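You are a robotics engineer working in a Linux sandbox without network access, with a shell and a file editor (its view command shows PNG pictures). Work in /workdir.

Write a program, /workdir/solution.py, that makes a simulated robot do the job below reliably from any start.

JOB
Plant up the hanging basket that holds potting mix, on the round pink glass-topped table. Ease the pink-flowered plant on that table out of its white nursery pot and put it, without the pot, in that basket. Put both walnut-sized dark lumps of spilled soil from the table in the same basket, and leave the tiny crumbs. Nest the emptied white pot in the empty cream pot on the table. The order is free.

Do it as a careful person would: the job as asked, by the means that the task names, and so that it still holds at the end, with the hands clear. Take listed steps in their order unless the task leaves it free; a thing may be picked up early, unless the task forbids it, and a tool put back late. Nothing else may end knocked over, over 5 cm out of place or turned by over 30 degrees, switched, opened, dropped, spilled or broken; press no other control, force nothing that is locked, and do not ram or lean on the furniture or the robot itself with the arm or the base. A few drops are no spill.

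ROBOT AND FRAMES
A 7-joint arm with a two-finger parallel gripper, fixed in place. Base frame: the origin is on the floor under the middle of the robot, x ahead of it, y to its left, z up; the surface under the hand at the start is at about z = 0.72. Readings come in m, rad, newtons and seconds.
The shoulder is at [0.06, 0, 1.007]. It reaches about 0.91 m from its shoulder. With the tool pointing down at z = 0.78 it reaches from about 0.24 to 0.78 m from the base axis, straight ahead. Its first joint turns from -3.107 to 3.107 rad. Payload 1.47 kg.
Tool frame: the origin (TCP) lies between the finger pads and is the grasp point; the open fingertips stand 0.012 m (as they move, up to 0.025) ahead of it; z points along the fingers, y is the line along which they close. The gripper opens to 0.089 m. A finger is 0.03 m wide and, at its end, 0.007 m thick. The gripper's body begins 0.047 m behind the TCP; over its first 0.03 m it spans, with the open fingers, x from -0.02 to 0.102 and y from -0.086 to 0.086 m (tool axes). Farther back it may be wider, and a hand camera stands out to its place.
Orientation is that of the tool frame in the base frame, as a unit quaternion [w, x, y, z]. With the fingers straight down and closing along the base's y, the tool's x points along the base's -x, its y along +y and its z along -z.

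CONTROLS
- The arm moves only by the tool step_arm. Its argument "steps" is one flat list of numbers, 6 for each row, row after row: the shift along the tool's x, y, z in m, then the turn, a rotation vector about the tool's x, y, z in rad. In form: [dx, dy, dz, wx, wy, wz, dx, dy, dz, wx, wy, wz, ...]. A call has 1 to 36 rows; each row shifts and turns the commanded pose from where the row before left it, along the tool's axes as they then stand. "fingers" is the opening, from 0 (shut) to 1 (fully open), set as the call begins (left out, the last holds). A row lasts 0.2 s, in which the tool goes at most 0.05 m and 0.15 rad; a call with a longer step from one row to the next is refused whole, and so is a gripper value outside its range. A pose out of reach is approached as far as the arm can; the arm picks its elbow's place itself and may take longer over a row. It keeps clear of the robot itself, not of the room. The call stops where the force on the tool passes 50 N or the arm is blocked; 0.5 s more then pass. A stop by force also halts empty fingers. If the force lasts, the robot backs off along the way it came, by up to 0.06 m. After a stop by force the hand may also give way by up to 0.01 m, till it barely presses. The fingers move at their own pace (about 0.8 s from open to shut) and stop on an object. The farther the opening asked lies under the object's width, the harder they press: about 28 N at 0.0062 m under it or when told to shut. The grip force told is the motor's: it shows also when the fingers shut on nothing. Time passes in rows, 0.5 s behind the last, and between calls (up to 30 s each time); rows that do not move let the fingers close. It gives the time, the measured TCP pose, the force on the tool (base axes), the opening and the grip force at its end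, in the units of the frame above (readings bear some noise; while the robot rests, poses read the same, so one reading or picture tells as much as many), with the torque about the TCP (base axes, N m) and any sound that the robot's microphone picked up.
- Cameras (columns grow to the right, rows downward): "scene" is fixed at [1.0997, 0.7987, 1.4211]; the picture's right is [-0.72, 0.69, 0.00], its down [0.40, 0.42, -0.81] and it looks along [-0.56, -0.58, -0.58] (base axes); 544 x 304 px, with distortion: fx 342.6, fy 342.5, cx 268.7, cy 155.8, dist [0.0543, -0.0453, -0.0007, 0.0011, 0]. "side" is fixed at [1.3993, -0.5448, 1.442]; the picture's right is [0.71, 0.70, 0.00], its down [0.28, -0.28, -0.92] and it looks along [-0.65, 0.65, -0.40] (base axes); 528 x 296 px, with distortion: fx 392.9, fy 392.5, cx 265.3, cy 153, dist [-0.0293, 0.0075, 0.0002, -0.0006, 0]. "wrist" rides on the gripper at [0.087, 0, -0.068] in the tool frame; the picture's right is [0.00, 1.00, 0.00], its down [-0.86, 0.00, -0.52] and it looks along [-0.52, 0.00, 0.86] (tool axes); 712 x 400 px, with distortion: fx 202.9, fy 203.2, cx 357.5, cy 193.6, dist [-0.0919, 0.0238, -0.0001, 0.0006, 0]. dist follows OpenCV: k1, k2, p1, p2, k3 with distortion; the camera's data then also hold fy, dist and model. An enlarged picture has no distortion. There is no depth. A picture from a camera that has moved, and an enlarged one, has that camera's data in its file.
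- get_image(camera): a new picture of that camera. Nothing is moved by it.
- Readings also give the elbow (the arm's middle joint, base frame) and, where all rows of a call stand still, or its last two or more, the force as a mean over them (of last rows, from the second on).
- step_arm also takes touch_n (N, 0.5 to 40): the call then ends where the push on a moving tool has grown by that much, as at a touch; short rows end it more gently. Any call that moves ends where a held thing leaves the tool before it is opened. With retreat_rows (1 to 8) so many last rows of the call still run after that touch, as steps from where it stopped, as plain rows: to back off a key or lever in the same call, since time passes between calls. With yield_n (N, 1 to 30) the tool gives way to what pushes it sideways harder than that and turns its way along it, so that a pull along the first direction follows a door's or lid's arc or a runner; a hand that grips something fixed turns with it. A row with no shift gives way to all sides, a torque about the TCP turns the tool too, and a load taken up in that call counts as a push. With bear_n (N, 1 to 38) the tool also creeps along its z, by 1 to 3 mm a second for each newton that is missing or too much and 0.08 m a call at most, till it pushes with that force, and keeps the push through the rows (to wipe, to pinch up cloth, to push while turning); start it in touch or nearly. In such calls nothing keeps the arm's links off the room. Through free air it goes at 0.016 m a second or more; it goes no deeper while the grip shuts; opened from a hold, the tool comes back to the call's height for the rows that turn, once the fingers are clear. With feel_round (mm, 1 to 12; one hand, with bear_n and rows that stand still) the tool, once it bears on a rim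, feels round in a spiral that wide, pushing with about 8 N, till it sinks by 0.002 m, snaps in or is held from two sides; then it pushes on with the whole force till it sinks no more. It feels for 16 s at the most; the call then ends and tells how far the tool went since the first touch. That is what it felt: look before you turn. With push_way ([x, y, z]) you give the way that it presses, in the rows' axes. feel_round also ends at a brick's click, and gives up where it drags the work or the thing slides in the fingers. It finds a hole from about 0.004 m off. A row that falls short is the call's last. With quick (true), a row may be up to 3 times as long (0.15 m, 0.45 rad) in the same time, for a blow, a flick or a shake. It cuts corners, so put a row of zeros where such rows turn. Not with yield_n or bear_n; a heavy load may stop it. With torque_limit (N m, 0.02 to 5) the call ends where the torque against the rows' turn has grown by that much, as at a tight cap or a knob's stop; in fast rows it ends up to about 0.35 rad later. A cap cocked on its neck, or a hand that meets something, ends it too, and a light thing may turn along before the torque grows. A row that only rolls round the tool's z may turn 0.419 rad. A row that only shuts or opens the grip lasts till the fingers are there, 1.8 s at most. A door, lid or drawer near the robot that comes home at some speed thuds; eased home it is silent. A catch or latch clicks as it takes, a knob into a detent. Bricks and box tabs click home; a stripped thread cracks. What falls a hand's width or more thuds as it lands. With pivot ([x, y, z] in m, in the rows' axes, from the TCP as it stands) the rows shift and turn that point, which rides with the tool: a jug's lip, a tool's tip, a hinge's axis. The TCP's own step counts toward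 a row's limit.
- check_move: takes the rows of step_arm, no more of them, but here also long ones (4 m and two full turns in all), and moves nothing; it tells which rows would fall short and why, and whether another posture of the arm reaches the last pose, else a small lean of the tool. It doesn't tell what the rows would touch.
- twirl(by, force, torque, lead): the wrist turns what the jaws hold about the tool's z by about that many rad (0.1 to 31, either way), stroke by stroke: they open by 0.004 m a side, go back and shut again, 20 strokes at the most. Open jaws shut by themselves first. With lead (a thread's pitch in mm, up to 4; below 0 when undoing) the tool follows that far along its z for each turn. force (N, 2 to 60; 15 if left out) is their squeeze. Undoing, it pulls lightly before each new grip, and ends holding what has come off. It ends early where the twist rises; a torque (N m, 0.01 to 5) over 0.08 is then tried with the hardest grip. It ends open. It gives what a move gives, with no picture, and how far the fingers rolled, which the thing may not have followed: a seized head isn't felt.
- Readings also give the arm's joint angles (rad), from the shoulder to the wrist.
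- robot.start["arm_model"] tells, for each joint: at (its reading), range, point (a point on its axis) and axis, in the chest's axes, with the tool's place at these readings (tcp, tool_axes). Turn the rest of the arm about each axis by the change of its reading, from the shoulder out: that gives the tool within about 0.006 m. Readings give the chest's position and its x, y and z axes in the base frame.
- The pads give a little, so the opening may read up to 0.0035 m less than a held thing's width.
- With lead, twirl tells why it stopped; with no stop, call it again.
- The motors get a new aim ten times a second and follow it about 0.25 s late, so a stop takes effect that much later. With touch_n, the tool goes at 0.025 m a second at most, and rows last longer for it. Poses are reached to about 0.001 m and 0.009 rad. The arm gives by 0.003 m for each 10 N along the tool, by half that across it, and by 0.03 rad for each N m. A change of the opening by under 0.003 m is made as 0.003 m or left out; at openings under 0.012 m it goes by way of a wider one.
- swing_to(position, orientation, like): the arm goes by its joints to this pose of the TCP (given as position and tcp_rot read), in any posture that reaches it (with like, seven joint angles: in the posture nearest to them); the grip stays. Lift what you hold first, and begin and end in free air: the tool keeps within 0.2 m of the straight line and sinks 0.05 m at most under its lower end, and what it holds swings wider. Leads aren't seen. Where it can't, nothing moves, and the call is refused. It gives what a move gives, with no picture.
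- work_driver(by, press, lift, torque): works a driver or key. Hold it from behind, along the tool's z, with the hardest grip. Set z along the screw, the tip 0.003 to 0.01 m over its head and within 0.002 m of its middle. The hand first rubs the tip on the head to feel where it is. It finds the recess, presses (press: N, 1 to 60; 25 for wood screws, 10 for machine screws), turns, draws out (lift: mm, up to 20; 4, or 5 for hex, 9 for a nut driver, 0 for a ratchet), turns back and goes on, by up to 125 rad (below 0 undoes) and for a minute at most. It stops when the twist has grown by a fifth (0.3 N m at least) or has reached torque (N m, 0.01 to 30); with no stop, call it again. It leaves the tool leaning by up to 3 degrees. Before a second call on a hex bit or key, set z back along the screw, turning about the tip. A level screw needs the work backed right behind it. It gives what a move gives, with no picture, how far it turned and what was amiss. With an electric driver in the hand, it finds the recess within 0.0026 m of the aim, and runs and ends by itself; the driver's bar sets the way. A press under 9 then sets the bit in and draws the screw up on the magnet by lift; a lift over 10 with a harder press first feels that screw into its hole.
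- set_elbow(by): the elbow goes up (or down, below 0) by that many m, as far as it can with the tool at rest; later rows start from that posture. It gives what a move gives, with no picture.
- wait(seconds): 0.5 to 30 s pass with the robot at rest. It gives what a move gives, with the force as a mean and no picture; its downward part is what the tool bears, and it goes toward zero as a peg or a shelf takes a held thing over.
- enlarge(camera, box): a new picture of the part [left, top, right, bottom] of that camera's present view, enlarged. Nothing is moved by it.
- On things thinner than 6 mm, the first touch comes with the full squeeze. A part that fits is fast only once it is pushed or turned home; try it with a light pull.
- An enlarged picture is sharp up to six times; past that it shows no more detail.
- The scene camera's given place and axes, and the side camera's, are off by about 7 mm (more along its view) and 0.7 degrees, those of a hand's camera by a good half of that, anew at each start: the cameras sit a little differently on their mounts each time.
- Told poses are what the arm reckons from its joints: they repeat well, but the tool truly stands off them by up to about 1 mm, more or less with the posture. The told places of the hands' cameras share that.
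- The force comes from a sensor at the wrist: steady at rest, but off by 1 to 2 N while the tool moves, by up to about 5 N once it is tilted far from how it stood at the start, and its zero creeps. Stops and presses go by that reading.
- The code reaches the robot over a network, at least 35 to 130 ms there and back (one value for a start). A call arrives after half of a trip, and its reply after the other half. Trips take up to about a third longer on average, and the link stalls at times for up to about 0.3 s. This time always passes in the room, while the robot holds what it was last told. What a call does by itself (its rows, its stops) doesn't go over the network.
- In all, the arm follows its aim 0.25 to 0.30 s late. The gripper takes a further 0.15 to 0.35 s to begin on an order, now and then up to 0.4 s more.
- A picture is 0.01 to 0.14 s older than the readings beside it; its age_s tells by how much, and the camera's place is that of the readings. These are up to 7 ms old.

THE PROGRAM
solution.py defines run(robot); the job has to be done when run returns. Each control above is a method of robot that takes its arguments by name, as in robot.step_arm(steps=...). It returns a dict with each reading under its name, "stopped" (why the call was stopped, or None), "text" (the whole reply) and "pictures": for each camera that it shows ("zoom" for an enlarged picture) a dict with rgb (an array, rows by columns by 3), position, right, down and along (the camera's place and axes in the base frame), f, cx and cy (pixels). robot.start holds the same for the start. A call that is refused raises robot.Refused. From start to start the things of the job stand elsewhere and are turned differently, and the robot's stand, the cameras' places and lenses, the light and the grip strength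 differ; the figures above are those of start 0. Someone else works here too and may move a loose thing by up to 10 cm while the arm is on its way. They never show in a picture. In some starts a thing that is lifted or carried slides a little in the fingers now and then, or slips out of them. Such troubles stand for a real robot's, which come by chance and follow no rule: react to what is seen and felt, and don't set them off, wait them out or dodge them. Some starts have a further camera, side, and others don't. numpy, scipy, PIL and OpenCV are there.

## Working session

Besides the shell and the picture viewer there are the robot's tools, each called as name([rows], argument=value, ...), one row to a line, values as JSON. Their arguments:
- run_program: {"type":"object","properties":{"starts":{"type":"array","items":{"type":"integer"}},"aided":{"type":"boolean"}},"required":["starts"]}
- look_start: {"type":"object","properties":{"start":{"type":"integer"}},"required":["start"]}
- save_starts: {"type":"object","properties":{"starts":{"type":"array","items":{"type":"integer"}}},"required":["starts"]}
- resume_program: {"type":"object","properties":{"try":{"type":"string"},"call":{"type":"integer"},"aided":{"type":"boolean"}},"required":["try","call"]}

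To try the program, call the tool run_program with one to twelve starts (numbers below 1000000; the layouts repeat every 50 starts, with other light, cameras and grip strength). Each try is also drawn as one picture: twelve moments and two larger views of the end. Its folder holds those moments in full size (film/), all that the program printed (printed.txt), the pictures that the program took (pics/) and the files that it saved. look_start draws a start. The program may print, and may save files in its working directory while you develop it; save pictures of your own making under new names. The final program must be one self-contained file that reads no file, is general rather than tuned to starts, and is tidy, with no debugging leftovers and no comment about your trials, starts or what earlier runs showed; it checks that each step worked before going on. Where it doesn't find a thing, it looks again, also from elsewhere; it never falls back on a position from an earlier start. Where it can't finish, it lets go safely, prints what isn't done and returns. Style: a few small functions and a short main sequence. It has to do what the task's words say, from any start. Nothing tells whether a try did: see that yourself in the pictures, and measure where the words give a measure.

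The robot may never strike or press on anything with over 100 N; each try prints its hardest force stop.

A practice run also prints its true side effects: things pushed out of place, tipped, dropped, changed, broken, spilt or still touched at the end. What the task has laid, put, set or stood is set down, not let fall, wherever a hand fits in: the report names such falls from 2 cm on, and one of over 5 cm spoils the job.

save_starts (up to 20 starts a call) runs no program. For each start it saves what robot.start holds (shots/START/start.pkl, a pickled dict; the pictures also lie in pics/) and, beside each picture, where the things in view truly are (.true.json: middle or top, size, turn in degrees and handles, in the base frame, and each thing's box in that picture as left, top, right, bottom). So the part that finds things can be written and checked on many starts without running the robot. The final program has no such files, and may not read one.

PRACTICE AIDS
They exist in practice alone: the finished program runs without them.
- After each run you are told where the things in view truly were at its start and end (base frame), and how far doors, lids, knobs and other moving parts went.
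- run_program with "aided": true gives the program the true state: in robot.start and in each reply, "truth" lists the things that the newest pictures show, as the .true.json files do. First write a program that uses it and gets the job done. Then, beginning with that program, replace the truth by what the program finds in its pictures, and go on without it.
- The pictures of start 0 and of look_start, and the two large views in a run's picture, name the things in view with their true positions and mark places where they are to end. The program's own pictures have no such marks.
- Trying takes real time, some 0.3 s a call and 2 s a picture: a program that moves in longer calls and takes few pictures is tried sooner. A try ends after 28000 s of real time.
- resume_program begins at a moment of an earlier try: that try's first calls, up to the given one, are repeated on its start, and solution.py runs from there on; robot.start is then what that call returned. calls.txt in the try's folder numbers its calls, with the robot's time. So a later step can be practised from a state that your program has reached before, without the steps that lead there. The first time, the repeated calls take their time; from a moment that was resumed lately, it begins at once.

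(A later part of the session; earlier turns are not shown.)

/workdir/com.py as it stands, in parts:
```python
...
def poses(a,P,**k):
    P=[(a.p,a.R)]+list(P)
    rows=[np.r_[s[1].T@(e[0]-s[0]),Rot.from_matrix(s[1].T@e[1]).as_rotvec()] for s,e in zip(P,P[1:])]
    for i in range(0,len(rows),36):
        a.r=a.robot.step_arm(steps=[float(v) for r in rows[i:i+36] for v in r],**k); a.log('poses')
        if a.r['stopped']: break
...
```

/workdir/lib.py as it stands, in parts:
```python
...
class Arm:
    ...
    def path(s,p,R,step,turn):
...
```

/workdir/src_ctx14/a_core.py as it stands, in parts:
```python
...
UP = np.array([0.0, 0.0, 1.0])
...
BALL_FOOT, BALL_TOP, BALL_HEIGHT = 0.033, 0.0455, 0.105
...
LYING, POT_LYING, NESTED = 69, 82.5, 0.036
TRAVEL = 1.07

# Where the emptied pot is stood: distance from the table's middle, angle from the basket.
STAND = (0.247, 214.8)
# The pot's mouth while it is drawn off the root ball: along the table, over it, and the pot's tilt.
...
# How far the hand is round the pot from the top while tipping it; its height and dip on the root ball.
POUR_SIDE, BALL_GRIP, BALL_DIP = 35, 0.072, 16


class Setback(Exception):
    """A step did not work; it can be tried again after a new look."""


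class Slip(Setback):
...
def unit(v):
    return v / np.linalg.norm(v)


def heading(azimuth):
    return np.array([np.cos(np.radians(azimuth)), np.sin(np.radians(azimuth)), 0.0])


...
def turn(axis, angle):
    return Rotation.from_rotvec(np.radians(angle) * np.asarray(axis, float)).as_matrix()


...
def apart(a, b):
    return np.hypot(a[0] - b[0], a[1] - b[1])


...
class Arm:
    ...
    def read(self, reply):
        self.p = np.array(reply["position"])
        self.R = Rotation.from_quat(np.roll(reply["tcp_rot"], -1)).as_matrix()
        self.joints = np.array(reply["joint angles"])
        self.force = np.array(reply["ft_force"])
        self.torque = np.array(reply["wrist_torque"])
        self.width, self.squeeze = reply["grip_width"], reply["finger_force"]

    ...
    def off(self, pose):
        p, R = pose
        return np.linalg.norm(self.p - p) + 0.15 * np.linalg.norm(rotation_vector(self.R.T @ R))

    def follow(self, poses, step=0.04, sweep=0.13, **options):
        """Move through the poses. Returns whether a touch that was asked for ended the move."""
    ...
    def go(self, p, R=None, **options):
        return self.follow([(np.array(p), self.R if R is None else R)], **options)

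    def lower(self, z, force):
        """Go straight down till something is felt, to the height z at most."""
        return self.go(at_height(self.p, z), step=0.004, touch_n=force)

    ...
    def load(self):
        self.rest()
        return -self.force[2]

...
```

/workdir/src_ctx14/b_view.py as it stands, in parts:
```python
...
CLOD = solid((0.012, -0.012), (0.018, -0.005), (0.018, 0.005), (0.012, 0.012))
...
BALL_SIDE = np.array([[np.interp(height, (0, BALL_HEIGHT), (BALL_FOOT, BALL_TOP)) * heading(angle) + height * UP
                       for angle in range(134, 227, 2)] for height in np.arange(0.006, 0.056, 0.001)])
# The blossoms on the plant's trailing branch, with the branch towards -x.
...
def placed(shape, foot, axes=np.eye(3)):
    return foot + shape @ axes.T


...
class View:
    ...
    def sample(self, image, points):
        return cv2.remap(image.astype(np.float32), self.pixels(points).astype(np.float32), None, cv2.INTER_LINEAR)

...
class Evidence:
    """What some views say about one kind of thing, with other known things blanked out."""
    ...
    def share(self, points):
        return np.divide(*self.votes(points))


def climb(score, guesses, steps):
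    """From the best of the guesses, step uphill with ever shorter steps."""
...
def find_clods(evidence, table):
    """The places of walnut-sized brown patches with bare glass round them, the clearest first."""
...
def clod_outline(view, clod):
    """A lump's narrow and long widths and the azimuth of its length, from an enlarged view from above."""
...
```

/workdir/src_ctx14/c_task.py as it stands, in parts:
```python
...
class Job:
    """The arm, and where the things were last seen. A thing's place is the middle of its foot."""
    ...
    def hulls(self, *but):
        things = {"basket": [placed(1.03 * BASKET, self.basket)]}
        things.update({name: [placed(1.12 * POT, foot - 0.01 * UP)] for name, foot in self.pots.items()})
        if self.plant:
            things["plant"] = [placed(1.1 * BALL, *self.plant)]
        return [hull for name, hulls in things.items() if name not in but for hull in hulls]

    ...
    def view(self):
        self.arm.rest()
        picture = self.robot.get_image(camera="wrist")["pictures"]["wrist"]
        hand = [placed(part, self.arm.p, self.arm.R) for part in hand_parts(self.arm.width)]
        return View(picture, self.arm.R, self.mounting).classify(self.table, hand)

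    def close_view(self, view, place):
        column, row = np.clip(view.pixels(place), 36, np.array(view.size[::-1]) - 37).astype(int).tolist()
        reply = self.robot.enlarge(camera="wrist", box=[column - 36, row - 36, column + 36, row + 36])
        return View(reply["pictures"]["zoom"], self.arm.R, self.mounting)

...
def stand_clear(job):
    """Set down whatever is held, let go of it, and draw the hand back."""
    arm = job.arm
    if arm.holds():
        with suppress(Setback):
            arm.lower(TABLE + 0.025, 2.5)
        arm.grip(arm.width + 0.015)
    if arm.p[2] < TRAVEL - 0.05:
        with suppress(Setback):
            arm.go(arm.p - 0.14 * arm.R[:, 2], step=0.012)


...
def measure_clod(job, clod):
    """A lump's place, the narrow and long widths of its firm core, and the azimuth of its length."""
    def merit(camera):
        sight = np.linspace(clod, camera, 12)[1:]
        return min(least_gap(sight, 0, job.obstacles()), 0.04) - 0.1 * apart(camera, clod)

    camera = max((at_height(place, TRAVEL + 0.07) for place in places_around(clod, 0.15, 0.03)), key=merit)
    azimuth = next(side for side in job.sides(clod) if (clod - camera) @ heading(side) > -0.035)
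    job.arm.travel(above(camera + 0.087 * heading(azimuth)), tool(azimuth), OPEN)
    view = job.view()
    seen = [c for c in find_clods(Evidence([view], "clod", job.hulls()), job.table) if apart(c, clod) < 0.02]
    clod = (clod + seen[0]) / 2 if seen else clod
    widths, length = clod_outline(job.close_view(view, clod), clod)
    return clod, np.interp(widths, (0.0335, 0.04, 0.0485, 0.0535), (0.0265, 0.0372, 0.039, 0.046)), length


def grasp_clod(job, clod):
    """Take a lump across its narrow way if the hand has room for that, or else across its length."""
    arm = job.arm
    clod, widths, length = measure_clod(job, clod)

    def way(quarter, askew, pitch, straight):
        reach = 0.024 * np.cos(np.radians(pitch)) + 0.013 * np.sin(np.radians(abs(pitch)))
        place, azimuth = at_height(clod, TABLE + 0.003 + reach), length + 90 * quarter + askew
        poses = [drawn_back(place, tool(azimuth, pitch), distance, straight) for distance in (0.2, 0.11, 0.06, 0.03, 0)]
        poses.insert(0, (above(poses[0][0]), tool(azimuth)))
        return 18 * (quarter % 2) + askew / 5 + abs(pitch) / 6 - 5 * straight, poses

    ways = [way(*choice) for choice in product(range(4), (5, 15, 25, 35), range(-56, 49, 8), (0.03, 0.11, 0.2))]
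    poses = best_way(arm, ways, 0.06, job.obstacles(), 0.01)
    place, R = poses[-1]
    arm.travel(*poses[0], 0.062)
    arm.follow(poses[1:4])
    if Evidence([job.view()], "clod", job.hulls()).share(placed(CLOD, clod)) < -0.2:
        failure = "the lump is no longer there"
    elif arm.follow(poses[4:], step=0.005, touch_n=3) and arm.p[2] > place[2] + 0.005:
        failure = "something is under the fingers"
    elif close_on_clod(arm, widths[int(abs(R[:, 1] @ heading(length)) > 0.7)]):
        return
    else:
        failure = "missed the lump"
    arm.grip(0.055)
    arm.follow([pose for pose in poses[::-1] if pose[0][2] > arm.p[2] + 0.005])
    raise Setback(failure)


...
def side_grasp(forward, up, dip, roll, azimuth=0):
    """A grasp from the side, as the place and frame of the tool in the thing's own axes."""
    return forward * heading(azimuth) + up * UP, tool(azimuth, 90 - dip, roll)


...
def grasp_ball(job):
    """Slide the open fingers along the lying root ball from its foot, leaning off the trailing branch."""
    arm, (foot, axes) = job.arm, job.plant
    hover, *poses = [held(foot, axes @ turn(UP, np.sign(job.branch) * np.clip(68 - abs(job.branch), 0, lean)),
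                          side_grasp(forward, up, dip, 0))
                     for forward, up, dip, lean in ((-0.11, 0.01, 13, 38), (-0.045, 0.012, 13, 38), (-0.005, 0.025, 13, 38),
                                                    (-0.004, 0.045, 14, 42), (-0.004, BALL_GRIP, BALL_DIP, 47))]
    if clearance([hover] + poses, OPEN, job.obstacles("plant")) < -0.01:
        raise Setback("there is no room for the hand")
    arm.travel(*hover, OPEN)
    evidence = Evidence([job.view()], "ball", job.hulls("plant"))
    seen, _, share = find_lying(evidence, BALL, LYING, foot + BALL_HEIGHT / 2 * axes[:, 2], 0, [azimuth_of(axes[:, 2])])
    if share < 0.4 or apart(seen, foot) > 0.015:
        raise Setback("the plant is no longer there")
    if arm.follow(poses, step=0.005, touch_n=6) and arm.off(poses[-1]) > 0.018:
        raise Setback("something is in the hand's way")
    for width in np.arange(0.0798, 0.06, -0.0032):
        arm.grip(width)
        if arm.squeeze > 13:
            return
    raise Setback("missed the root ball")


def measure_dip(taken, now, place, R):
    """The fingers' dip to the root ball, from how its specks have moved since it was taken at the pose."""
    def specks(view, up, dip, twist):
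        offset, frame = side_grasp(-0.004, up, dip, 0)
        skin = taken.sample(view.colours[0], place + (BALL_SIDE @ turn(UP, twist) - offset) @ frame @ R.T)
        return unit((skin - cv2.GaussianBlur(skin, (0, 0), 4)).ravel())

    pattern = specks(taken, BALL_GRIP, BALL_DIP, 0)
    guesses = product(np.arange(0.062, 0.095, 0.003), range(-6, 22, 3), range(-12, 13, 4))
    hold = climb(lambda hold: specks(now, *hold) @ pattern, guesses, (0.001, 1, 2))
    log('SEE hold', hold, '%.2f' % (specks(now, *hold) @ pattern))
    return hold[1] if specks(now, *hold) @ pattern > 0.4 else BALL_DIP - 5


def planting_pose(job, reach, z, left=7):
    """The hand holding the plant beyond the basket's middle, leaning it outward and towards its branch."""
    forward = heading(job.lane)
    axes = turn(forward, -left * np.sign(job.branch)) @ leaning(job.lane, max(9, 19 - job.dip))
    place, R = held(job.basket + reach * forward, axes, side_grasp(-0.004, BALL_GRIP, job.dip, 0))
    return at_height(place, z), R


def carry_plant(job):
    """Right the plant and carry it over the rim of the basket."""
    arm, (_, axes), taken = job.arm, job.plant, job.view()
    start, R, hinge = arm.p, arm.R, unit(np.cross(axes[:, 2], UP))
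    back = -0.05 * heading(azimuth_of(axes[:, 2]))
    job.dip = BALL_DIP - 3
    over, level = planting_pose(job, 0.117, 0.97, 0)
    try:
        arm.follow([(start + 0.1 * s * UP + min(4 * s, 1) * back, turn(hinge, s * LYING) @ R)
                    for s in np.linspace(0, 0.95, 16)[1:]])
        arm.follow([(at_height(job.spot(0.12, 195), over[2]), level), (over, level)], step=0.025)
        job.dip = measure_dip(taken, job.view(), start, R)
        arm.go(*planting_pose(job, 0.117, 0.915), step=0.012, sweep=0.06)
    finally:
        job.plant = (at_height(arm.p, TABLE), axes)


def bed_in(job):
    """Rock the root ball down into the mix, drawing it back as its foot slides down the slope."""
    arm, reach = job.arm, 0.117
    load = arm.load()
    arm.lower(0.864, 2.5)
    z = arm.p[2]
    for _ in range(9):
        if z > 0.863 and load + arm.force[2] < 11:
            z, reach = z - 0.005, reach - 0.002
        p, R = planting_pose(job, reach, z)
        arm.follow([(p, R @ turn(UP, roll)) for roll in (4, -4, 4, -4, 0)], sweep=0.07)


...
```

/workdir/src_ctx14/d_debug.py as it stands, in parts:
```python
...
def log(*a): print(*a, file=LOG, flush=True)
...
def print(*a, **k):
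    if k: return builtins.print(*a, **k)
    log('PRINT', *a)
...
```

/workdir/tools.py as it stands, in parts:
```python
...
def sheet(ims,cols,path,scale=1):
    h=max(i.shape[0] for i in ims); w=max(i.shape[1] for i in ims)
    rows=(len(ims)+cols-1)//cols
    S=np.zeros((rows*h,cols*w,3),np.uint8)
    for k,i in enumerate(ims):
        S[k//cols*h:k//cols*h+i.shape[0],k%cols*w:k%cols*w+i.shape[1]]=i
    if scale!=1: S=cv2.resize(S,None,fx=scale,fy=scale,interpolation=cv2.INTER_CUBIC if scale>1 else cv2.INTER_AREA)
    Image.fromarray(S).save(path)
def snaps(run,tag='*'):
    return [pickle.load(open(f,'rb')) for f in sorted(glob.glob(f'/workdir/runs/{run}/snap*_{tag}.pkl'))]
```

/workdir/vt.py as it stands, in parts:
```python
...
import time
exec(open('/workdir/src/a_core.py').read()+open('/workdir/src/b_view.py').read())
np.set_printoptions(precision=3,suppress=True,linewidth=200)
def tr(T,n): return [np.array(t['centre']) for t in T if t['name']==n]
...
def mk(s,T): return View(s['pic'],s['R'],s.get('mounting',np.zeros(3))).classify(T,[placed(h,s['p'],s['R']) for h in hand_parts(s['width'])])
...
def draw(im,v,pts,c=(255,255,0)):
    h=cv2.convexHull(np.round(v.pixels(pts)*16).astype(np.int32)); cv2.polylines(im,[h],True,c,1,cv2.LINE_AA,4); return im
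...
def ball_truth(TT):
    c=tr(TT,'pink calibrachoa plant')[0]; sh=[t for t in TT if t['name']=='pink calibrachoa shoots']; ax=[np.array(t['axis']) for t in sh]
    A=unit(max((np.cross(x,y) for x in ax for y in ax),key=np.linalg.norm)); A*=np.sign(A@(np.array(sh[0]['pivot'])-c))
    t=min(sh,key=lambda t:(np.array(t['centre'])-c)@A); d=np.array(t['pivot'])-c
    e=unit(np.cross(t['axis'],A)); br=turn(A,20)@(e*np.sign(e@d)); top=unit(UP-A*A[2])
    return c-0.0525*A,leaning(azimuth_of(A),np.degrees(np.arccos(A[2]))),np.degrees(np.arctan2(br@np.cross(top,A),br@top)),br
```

View /tmp/a.png

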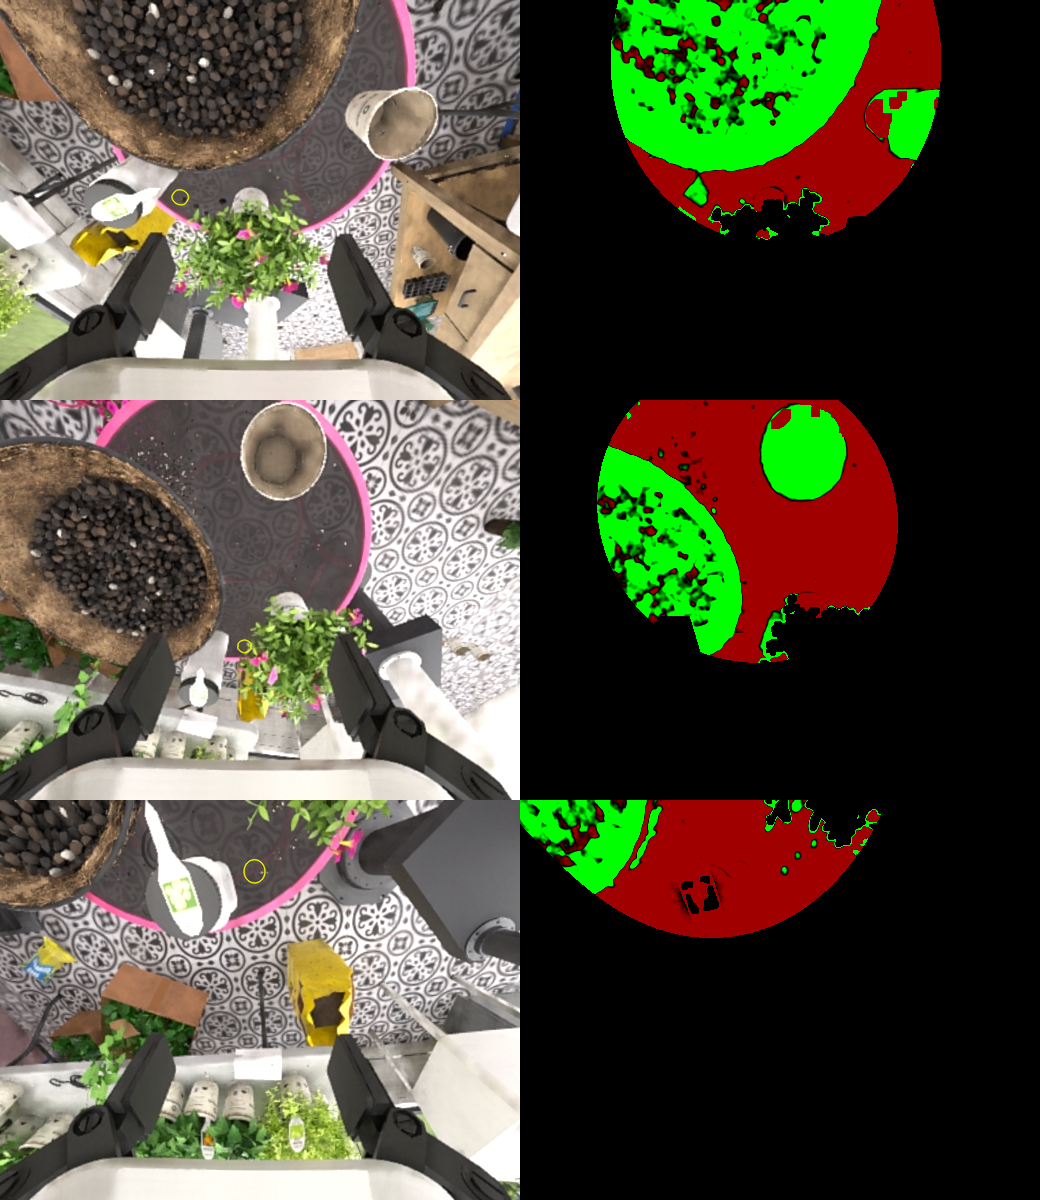

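```bash
cd /workdir && cat > /tmp/v2.py <<'E'
import sys; sys.path.insert(0,'/workdir')
from vt import *
import os,re
exec(open('/workdir/src/c_task.py').read())
rows=[]
for d in sorted(glob.glob('runs/11[2348]*')+glob.glob('runs/10[234]*')):
    zs=sorted(glob.glob(d+'/zoom*.pkl'))
    for f in sorted(glob.glob(d+'/snap*_measure_clod.pkl')):
        s=pickle.load(open(f,'rb'))
        if s.get('basket') is None: continue
        v=mk(s,s['table']); j=Job.__new__(Job); j.basket,j.pots,j.plant=s['basket'],s['pots'],s['plant']
        ev=Evidence([v],'clod',j.hulls())
        found=find_clods(ev,s['table'])
        cl=[c for c in tr(s['truth'],'soil clod') if c[2]<0.75 and c[2]>0.7]
        if not cl: rows.append((d,'none',[np.round(ev.share(placed(CLOD,np.array([x,y,.735]))),2) for x,y in ((.349,.387),(.354,.397),(.345,.392))],len(found))); continue
        c=min(cl,key=lambda c:apart(c,v.origin))
        rows.append((d,'real',min(ev.share(placed(CLOD,c+e)) for e in ([.005,0,0],[-.005,0,0],[0,.005,0],[0,-.005,0])),min([apart(c,k) for k in found]+[9])))
r=[x for x in rows if x[1]=='real']
print(len(r),np.percentile([x[2] for x in r],[0,2,10,50]),[ (x[0][5:],round(x[2],2),round(x[3],3)) for x in r if x[2]<0.4 or x[3]>0.01])
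for x in rows:
    if x[1]=='none': print(x)
E
python3 /tmp/v2.py; grep -h "SEE hold\|SEE truehold" runs/11[78]*/log.txt | paste - - - | cut -c1-150
```

```text
126 [-0.499  0.037  0.223  0.487] [('102_start23', np.float64(-0.11), np.float64(0.012)), ('102_start23', np.float64(0.3), np.float64(0.009)), ('102_start23', np.float64(0.22), np.float64(0.012)), ('102_start23', np.float64(0.3), np.float64(0.01)), ('102_start23', np.float64(0.18), np.float64(0.012)), ('102_start23', np.float64(0.31), np.float64(0.01)), ('102_start23', np.float64(0.23), np.float64(0.012)), ('102_start23', np.float64(0.3), np.float64(0.01)), ('102_start23', np.float64(0.23), np.float64(0.011)), ('102_start23', np.float64(0.31), np.float64(0.009)), ('102_start24', np.float64(-0.5), 9), ('102_start25', np.float64(0.28), np.float64(0.006)), ('102_start26', np.float64(0.17), np.float64(0.009)), ('102_start26', np.float64(0.19), np.float64(0.007)), ('102_start27', np.float64(0.37), np.float64(0.003)), ('102_start29', np.float64(0.39), np.float64(0.005)), ('102_start29', np.float64(0.32), np.float64(0.006)), ('102_start30', np.float64(0.37), np.float64(0.004)), ('103_start2', np.float64(0.28), np.float64(0.005)), ('103_start31', np.float64(0.12), np.float64(0.009)), ('103_start31', np.float64(0.16), np.float64(0.012)), ('103_start32', np.float64(0.37), np.float64(0.003)), ('103_start35', np.float64(0.22), np.float64(0.006)), ('103_start37', np.float64(0.35), np.float64(0.008)), ('104_start37', np.float64(0.36), np.float64(0.008)), ('104_start37', np.float64(0.33), np.float64(0.006)), ('104_start38', np.float64(0.22), np.float64(0.006)), ('104_start38', np.float64(0.34), np.float64(0.007)), ('104_start41', np.float64(0.36), np.float64(0.005)), ('104_start43', np.float64(0.29), np.float64(0.005)), ('112_start38',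 np.float64(0.3), np.float64(0.006)), ('112_start41', np.float64(0.35), np.float64(0.007)), ('112_start46', np.float64(0.13), np.float64(0.009)), ('112_start46', np.float64(0.0), np.float64(0.01)), ('112_start48', np.float64(0.24), np.float64(0.007)), ('112_start49', np.float64(0.09), np.float64(0.011)), ('112_start49', np.float64(0.07), np.float64(0.014)), ('113_start51', np.float64(0.34), np.float64(0.006)), ('113_start56', np.float64(0.39), np.float64(0.005)), ('114_start51', np.float64(0.37), np.float64(0.005)), ('114_start53', np.float64(0.36), np.float64(0.004)), ('114_start58', np.float64(0.24), np.float64(0.004)), ('118_start64', np.float64(0.31), np.float64(0.005)), ('118_start68', np.float64(0.36), np.float64(0.004))]
('runs/103_start37', 'none', [np.float64(0.01), np.float64(0.03), np.float64(0.06)], 0)
('runs/103_start37', 'none', [np.float64(-0.37), np.float64(-0.33), np.float64(-0.22)], 0)
('runs/103_start37', 'none', [np.float64(0.05), np.float64(0.02), np.float64(0.06)], 0)
('runs/103_start37', 'none', [np.float64(-0.2), np.float64(-0.16), np.float64(-0.05)], 0)
('runs/103_start37', 'none', [np.float64(0.0), np.float64(0.02), np.float64(0.07)], 0)
('runs/118_start62', 'none', [np.float64(-0.88), np.float64(-1.0), np.float64(-0.91)], 0)
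('runs/118_start62', 'none', [np.float64(-0.84), np.float64(-1.0), np.float64(-0.88)], 0)
('runs/118_start62', 'none', [np.float64(-0.91), np.float64(-1.0), np.float64(-0.93)], 0)
('runs/118_start62', 'none', [np.float64(-0.85), np.float64(-1.0), np.float64(-0.89)], 0)
('runs/118_start62', 'none', [np.float64(-0.92), np.float64(-1.0), np.float64(-0.95)], 0)
('runs/118_start62', 'none', [np.float64(-0.89), np.float64(-1.0), np.float64(-0.9)], 0)
('runs/118_start62', 'none', [np.float64(-0.86), np.float64(-1.0), np.float64(-0.89)], 0)
('runs/118_start62', 'none', [np.float64(-0.89), np.float64(-1.0), np.float64(-0.91)], 0)
SEE truehold h71 dip 15.6 side 0.9	SEE truehold h70 dip 15.1 side 1.1	SEE hold [ 0.072 15.562 -0.25 ] 0.86
SEE truehold h65 dip 15.6 side -1.1	SEE truehold h63 dip 13.8 side -0.1	SEE hold [ 0.068 18.375 -1.5  ] 0.56
SEE truehold h65 dip 14.7 side -0.0	SEE truehold h68 dip 10.4 side 0.8	SEE hold [ 0.068 26.    -1.875] 0.60
SEE truehold h69 dip 16.2 side -1.3	SEE truehold h68 dip 16.0 side -1.5	SEE hold [ 0.068 20.5   -0.25 ] 0.72
SEE truehold h68 dip 15.5 side -1.5	SEE truehold h69 dip 15.6 side -1.1	SEE hold [ 0.071 16.438 -0.25 ] 0.87
SEE truehold h71 dip 16.1 side -0.0	SEE truehold h72 dip 15.1 side 0.1	SEE hold [ 0.072 14.438 -0.5  ] 0.92
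```

```bash
cd /workdir && cat > /tmp/v3.py <<'E'
import sys; sys.path.insert(0,'/workdir')
from vt import *
exec(open('/workdir/src/c_task.py').read())
ims=[]
for r in ('118_start61','118_start62','118_start63'):
    for s in snaps(r,'carry_plant'):
        v=mk(s,s['table']); im=s['pic']['rgb'].copy()
        offset, frame = side_grasp(-0.004, BALL_GRIP, BALL_DIP, 0)
        draw(im,v,(s['p']+(BALL_SIDE-offset)@frame@s['R'].T).reshape(-1,3))
        ims.append(im[60:400,150:560])
        c=tr(s['truth'],'pink calibrachoa plant')[0]; f,ax,b,br=ball_truth(s['truth']); print(r,(c-s['p'])@s['R'], br@s['R'])
sheet(ims,2,'/tmp/a.png')
E
python3 /tmp/v3.py
```

```text
118_start61 [0.009 0.001 0.013] [ 0.076  0.938 -0.337]
118_start61 [ 0.007 -0.     0.014] [ 0.077  0.943 -0.323]
118_start62 [ 0.01  -0.001  0.013] [ 0.081  0.947 -0.31 ]
118_start62 [ 0.012 -0.002  0.02 ] [ 0.073  0.943 -0.325]
118_start63 [0.013 0.002 0.014] [ 0.078  0.935 -0.346]
118_start63 [0.013 0.003 0.013] [ 0.072  0.937 -0.342]
```

View /tmp/a.png

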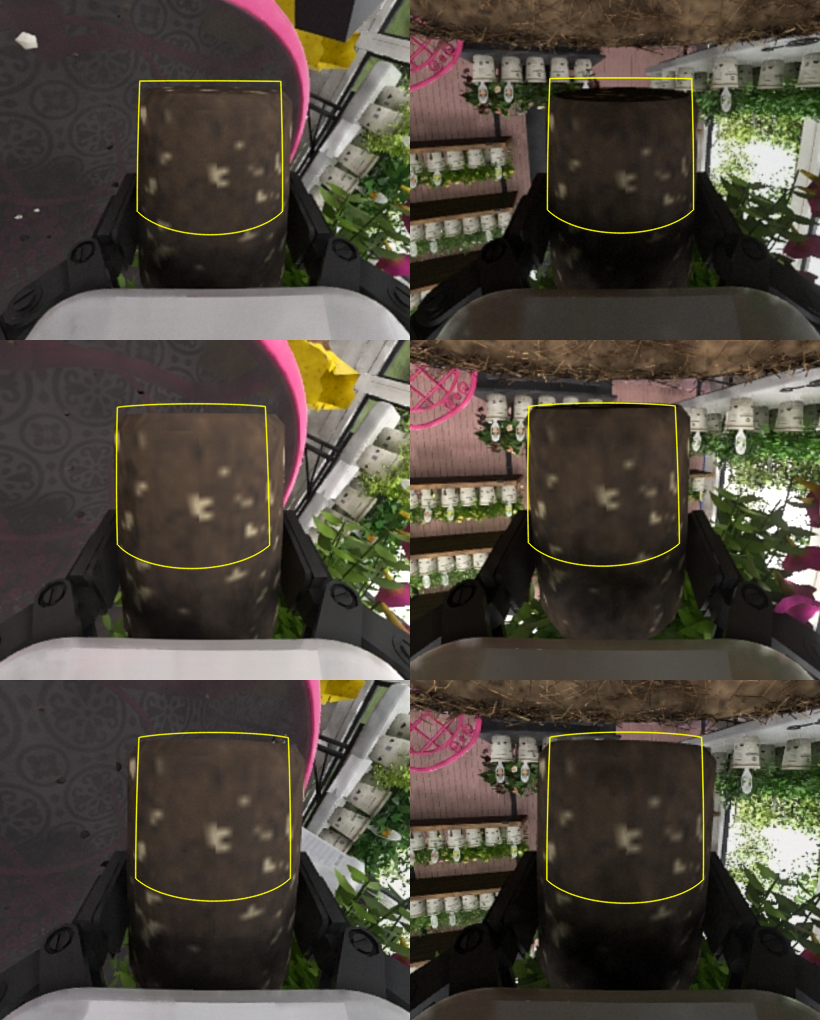

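```bash
cd /workdir && cat > /tmp/v4.py <<'E'
import sys; sys.path.insert(0,'/workdir')
from vt import *
exec(open('/workdir/src/c_task.py').read())
def hold_true(s):
    c=tr(s['truth'],'pink calibrachoa plant')[0]; f,ax,b,br=ball_truth(s['truth']); A=ax[:,2]
    sh=[t for t in s['truth'] if t['name']=='pink calibrachoa shoots']
    A_=s['R'].T@A; d=s['R'].T@(s['p']-c); fw=np.cross([0,1,0],A_); fw*=np.sign(fw[2])
    return np.array([1000*d@fw,1000*(d@A_+.0525),np.degrees(np.arctan2(-A_[2],-A_[0]))])
def side(h0,h1,a): return np.array([[np.interp(height, (0, BALL_HEIGHT), (BALL_FOOT, BALL_TOP)) * heading(angle) + height * UP for angle in range(180-a, 181+a, 2)] for height in np.arange(h0,h1, 0.001)])
def md(taken,now,place,R,S,free):
    def specks(view, forward, up, dip, twist):
        offset, frame = side_grasp(forward, up, dip, 0)
        skin = taken.sample(view.colours[0], place + (S @ turn(UP, twist) - offset) @ frame @ R.T)
        return unit((skin - cv2.GaussianBlur(skin, (0, 0), 4)).ravel())
    pattern = specks(taken, -0.004,BALL_GRIP, BALL_DIP, 0)
    guesses = product(np.arange(-0.016,0,0.004) if free else [-0.004],np.arange(0.063, 0.095, 0.003), range(-5, 22, 3), range(-8, 9, 4))
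    hold = climb(lambda hold: specks(now, *hold) @ pattern, guesses, (0.002 if free else 1e-9,0.001, 1, 2))
    return hold*[1000,1000,1,1],specks(now,*hold)@pattern
np.set_printoptions(precision=1)
for r in sorted(glob.glob('runs/11[678]*')):
    ss=snaps(r[5:],'carry_plant')
    if len(ss)<2: continue
    a,b=ss[:2]; va,vb=mk(a,a['table']),mk(b,b['table'])
    print(r[5:],'true',hold_true(a),hold_true(b)-hold_true(a))
    for S,free in ((side(.016,.056,38),0),(side(.016,.056,38),1),(side(.016,.066,38),1)):
        t=time.time();h,c=md(va,vb,a['p'],a['R'],S,free); print('    ',h-[-4,72,16,0],'%.2f %.1fs'%(c,time.time()-t))
E
python3 /tmp/v4.py
```

```text
117_start58 true [-7.2 70.6 15.6] [-0.4 -0.1 -0.5]
     [ 0.   0.3 -1.  -0.2] 0.85 0.4s
     [-0.2  0.5 -1.4 -0.2] 0.85 0.9s
     [-0.5  0.6 -1.7 -0.2] 0.76 1.0s
118_start61 true [-10.2  64.7  15.6] [-2.  -1.7 -1.8]
     [ 0.  -2.4  0.8 -1. ] 0.79 0.4s
     [-2.2 -0.9 -2.8 -1. ] 0.81 0.8s
     [-2.1 -1.4 -2.  -1. ] 0.80 0.9s
118_start62 true [-9.7 65.3 14.7] [-7.9  2.6 -4.3]
     [ 0.  -2.9  8.8 -1.9] 0.72 0.4s
     [-8.   3.4 -4.8 -1.9] 0.87 1.0s
     [-8.1  3.5 -5.1 -1.6] 0.87 1.0s
118_start63 true [-9.4 69.1 16.2] [ 0.1 -0.7 -0.2]
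     [ 0.   0.1 -0.6 -0.1] 0.93 0.4s
     [ 0.4 -0.4  0.2 -0.1] 0.93 0.8s
     [ 0.   0.2 -0.7  0. ] 0.91 0.9s
118_start65 true [-11.6  67.8  15.5] [0.3 0.7 0.1]
     [ 0.  -0.1 -0.2 -0.1] 0.89 0.4s
     [-0.1 -0.1 -0.2 -0.1] 0.89 0.8s
     [ 0.  -0.2 -0.1 -0.2] 0.86 0.9s
118_start67 true [-7.1 71.1 16.1] [ 0.5  0.4 -0.9]
     [ 0.   0.1 -1.5 -0.4] 0.94 0.4s
     [ 0.5 -0.3 -0.8 -0.4] 0.94 1.0s
     [ 0.   0.1 -1.6 -0.5] 0.88 0.9s
```

```bash
cd /workdir && python3 - <<'E'
import re
def sub(path,a,b):
    s=open(path).read(); assert s.count(a)==1,(path,a,s.count(a)); open(path,'w').write(s.replace(a,b))
A,B,C='src/a_core.py','src/b_view.py','src/c_task.py'
sub(B,"for angle in range(134, 227, 2)] for height in np.arange(0.006, 0.056, 0.001)])","for angle in range(142, 219, 2)] for height in np.arange(0.016, 0.056, 0.001)])")
sub(C,'''    def specks(view, up, dip, twist):
        offset, frame = side_grasp(-0.004, up, dip, 0)''','''    def specks(view, forward, up, dip, twist):
        offset, frame = side_grasp(forward, up, dip, 0)''')
sub(C,'''    pattern = specks(taken, BALL_GRIP, BALL_DIP, 0)
    guesses = product(np.arange(0.062, 0.095, 0.003), range(-6, 22, 3), range(-12, 13, 4))
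    hold = climb(lambda hold: specks(now, *hold) @ pattern, guesses, (0.001, 1, 2))
    log('SEE hold', hold, '%.2f' % (specks(now, *hold) @ pattern))
    return hold[1] if specks(now, *hold) @ pattern > 0.4 else BALL_DIP - 5''','''    pattern = specks(taken, -0.004, BALL_GRIP, BALL_DIP, 0)
    guesses = product(np.arange(-0.02, 0, 0.004), np.arange(0.063, 0.095, 0.003), range(-5, 22, 3), range(-8, 9, 4))
    hold = climb(lambda hold: specks(now, *hold) @ pattern, guesses, (0.002, 0.001, 1, 2))
    log('SEE hold', hold, '%.2f' % (specks(now, *hold) @ pattern))
    return hold[2] if specks(now, *hold) @ pattern > 0.55 else BALL_DIP - 5''')
sub(C,'''    seen = [c for c in find_clods(Evidence([view], "clod", job.hulls()), job.table) if apart(c, clod) < 0.02]
    clod = (clod + seen[0]) / 2 if seen else clod
    widths, length = clod_outline(job.close_view(view, clod), clod)
    return clod, np.interp(widths, (0.0335, 0.04, 0.0485, 0.0535), (0.0265, 0.0372, 0.039, 0.046)), length''','''    evidence = Evidence([view], "clod", job.hulls())
    seen = [c for c in find_clods(evidence, job.table) if apart(c, clod) < 0.02]
    if not seen and evidence.share(placed(CLOD, clod)) < 0:
        raise Setback("no lump is to be seen there from above")
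    clod = (clod + seen[0]) / 2 if seen else clod
    widths, length = clod_outline(job.close_view(view, clod), clod)
    return clod, np.interp(widths, *zip(*CLOD_CORE)), length''')
sub(A,'''POUR_SIDE, BALL_GRIP, BALL_DIP = 35, 0.072, 16
''','''POUR_SIDE, BALL_GRIP, BALL_DIP = 35, 0.072, 16
# The hand on its way along the lying root ball: forward, up, dip, and its greatest lean off the branch.
SLIDE_ON = ((-0.11, 0.012, 13, 35), (-0.045, 0.015, 13, 35), (-0.009, 0.028, 13, 35), (-0.007, 0.048, 14, 41),
            (-0.004, BALL_GRIP, BALL_DIP, 47))
# A lump's width as it is seen, crumbs and all, and the width of its firm core.
CLOD_CORE = ((0.0335, 0.0265), (0.04, 0.0367), (0.045, 0.0383), (0.0495, 0.0387), (0.051, 0.0459))
''')
sub(C,'''                          side_grasp(forward, up, dip, 0))
                     for forward, up, dip, lean in ((-0.11, 0.01, 13, 38), (-0.045, 0.012, 13, 38), (-0.005, 0.025, 13, 38),
                                                    (-0.004, 0.045, 14, 42), (-0.004, BALL_GRIP, BALL_DIP, 47))]''','''                          side_grasp(forward, up, dip, 0)) for forward, up, dip, lean in SLIDE_ON]''')
sub(C,"if arm.follow(poses, step=0.005, touch_n=6) and arm.off(poses[-1]) > 0.018:","if arm.follow(poses, step=0.005, touch_n=8) and arm.off(poses[-1]) > 0.018:")
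sub(C,'''    arm.follow(poses[1:4])
    if Evidence([job.view()], "clod", job.hulls()).share(placed(CLOD, clod)) < -0.2:''','''    if arm.follow(poses[1:4], touch_n=6):
        failure = "something is in the hand's way"
    elif Evidence([job.view()], "clod", job.hulls()).share(placed(CLOD, clod)) < -0.2:''')
sub(C,"over, level = planting_pose(job, 0.117, 0.97, 0)","over, level = planting_pose(job, REACH, 0.97, 0)")
sub(C,"arm.go(*planting_pose(job, 0.117, 0.915), step=0.012, sweep=0.06)","arm.go(*planting_pose(job, REACH, 0.915), step=0.012, sweep=0.06)")
sub(C,'''    arm, reach = job.arm, 0.117
    load = arm.load()
    arm.lower(0.864, 2.5)
    z = arm.p[2]
    for _ in range(9):
        if z > 0.863 and load + arm.force[2] < 11:
            z, reach = z - 0.005, reach - 0.002
        p, R = planting_pose(job, reach, z)''','''    arm = job.arm
    load = arm.load()
    arm.lower(0.864, 2.5)
    z = arm.p[2]
    for reach in np.linspace(REACH, REACH - 0.018, 10)[1:]:
        if z > 0.863 and load + arm.force[2] < 11:
            z -= 0.005
        p, R = planting_pose(job, reach, z)''')
sub(A,"TRAVEL = 1.07\n","TRAVEL = 1.07\n# How far beyond the basket's middle the plant is set, to leave the hand room behind it.\nREACH = 0.108\n")
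E
./b.sh a_core.py b_view.py c_task.py d_debug.py
```

```text
(no output)
```

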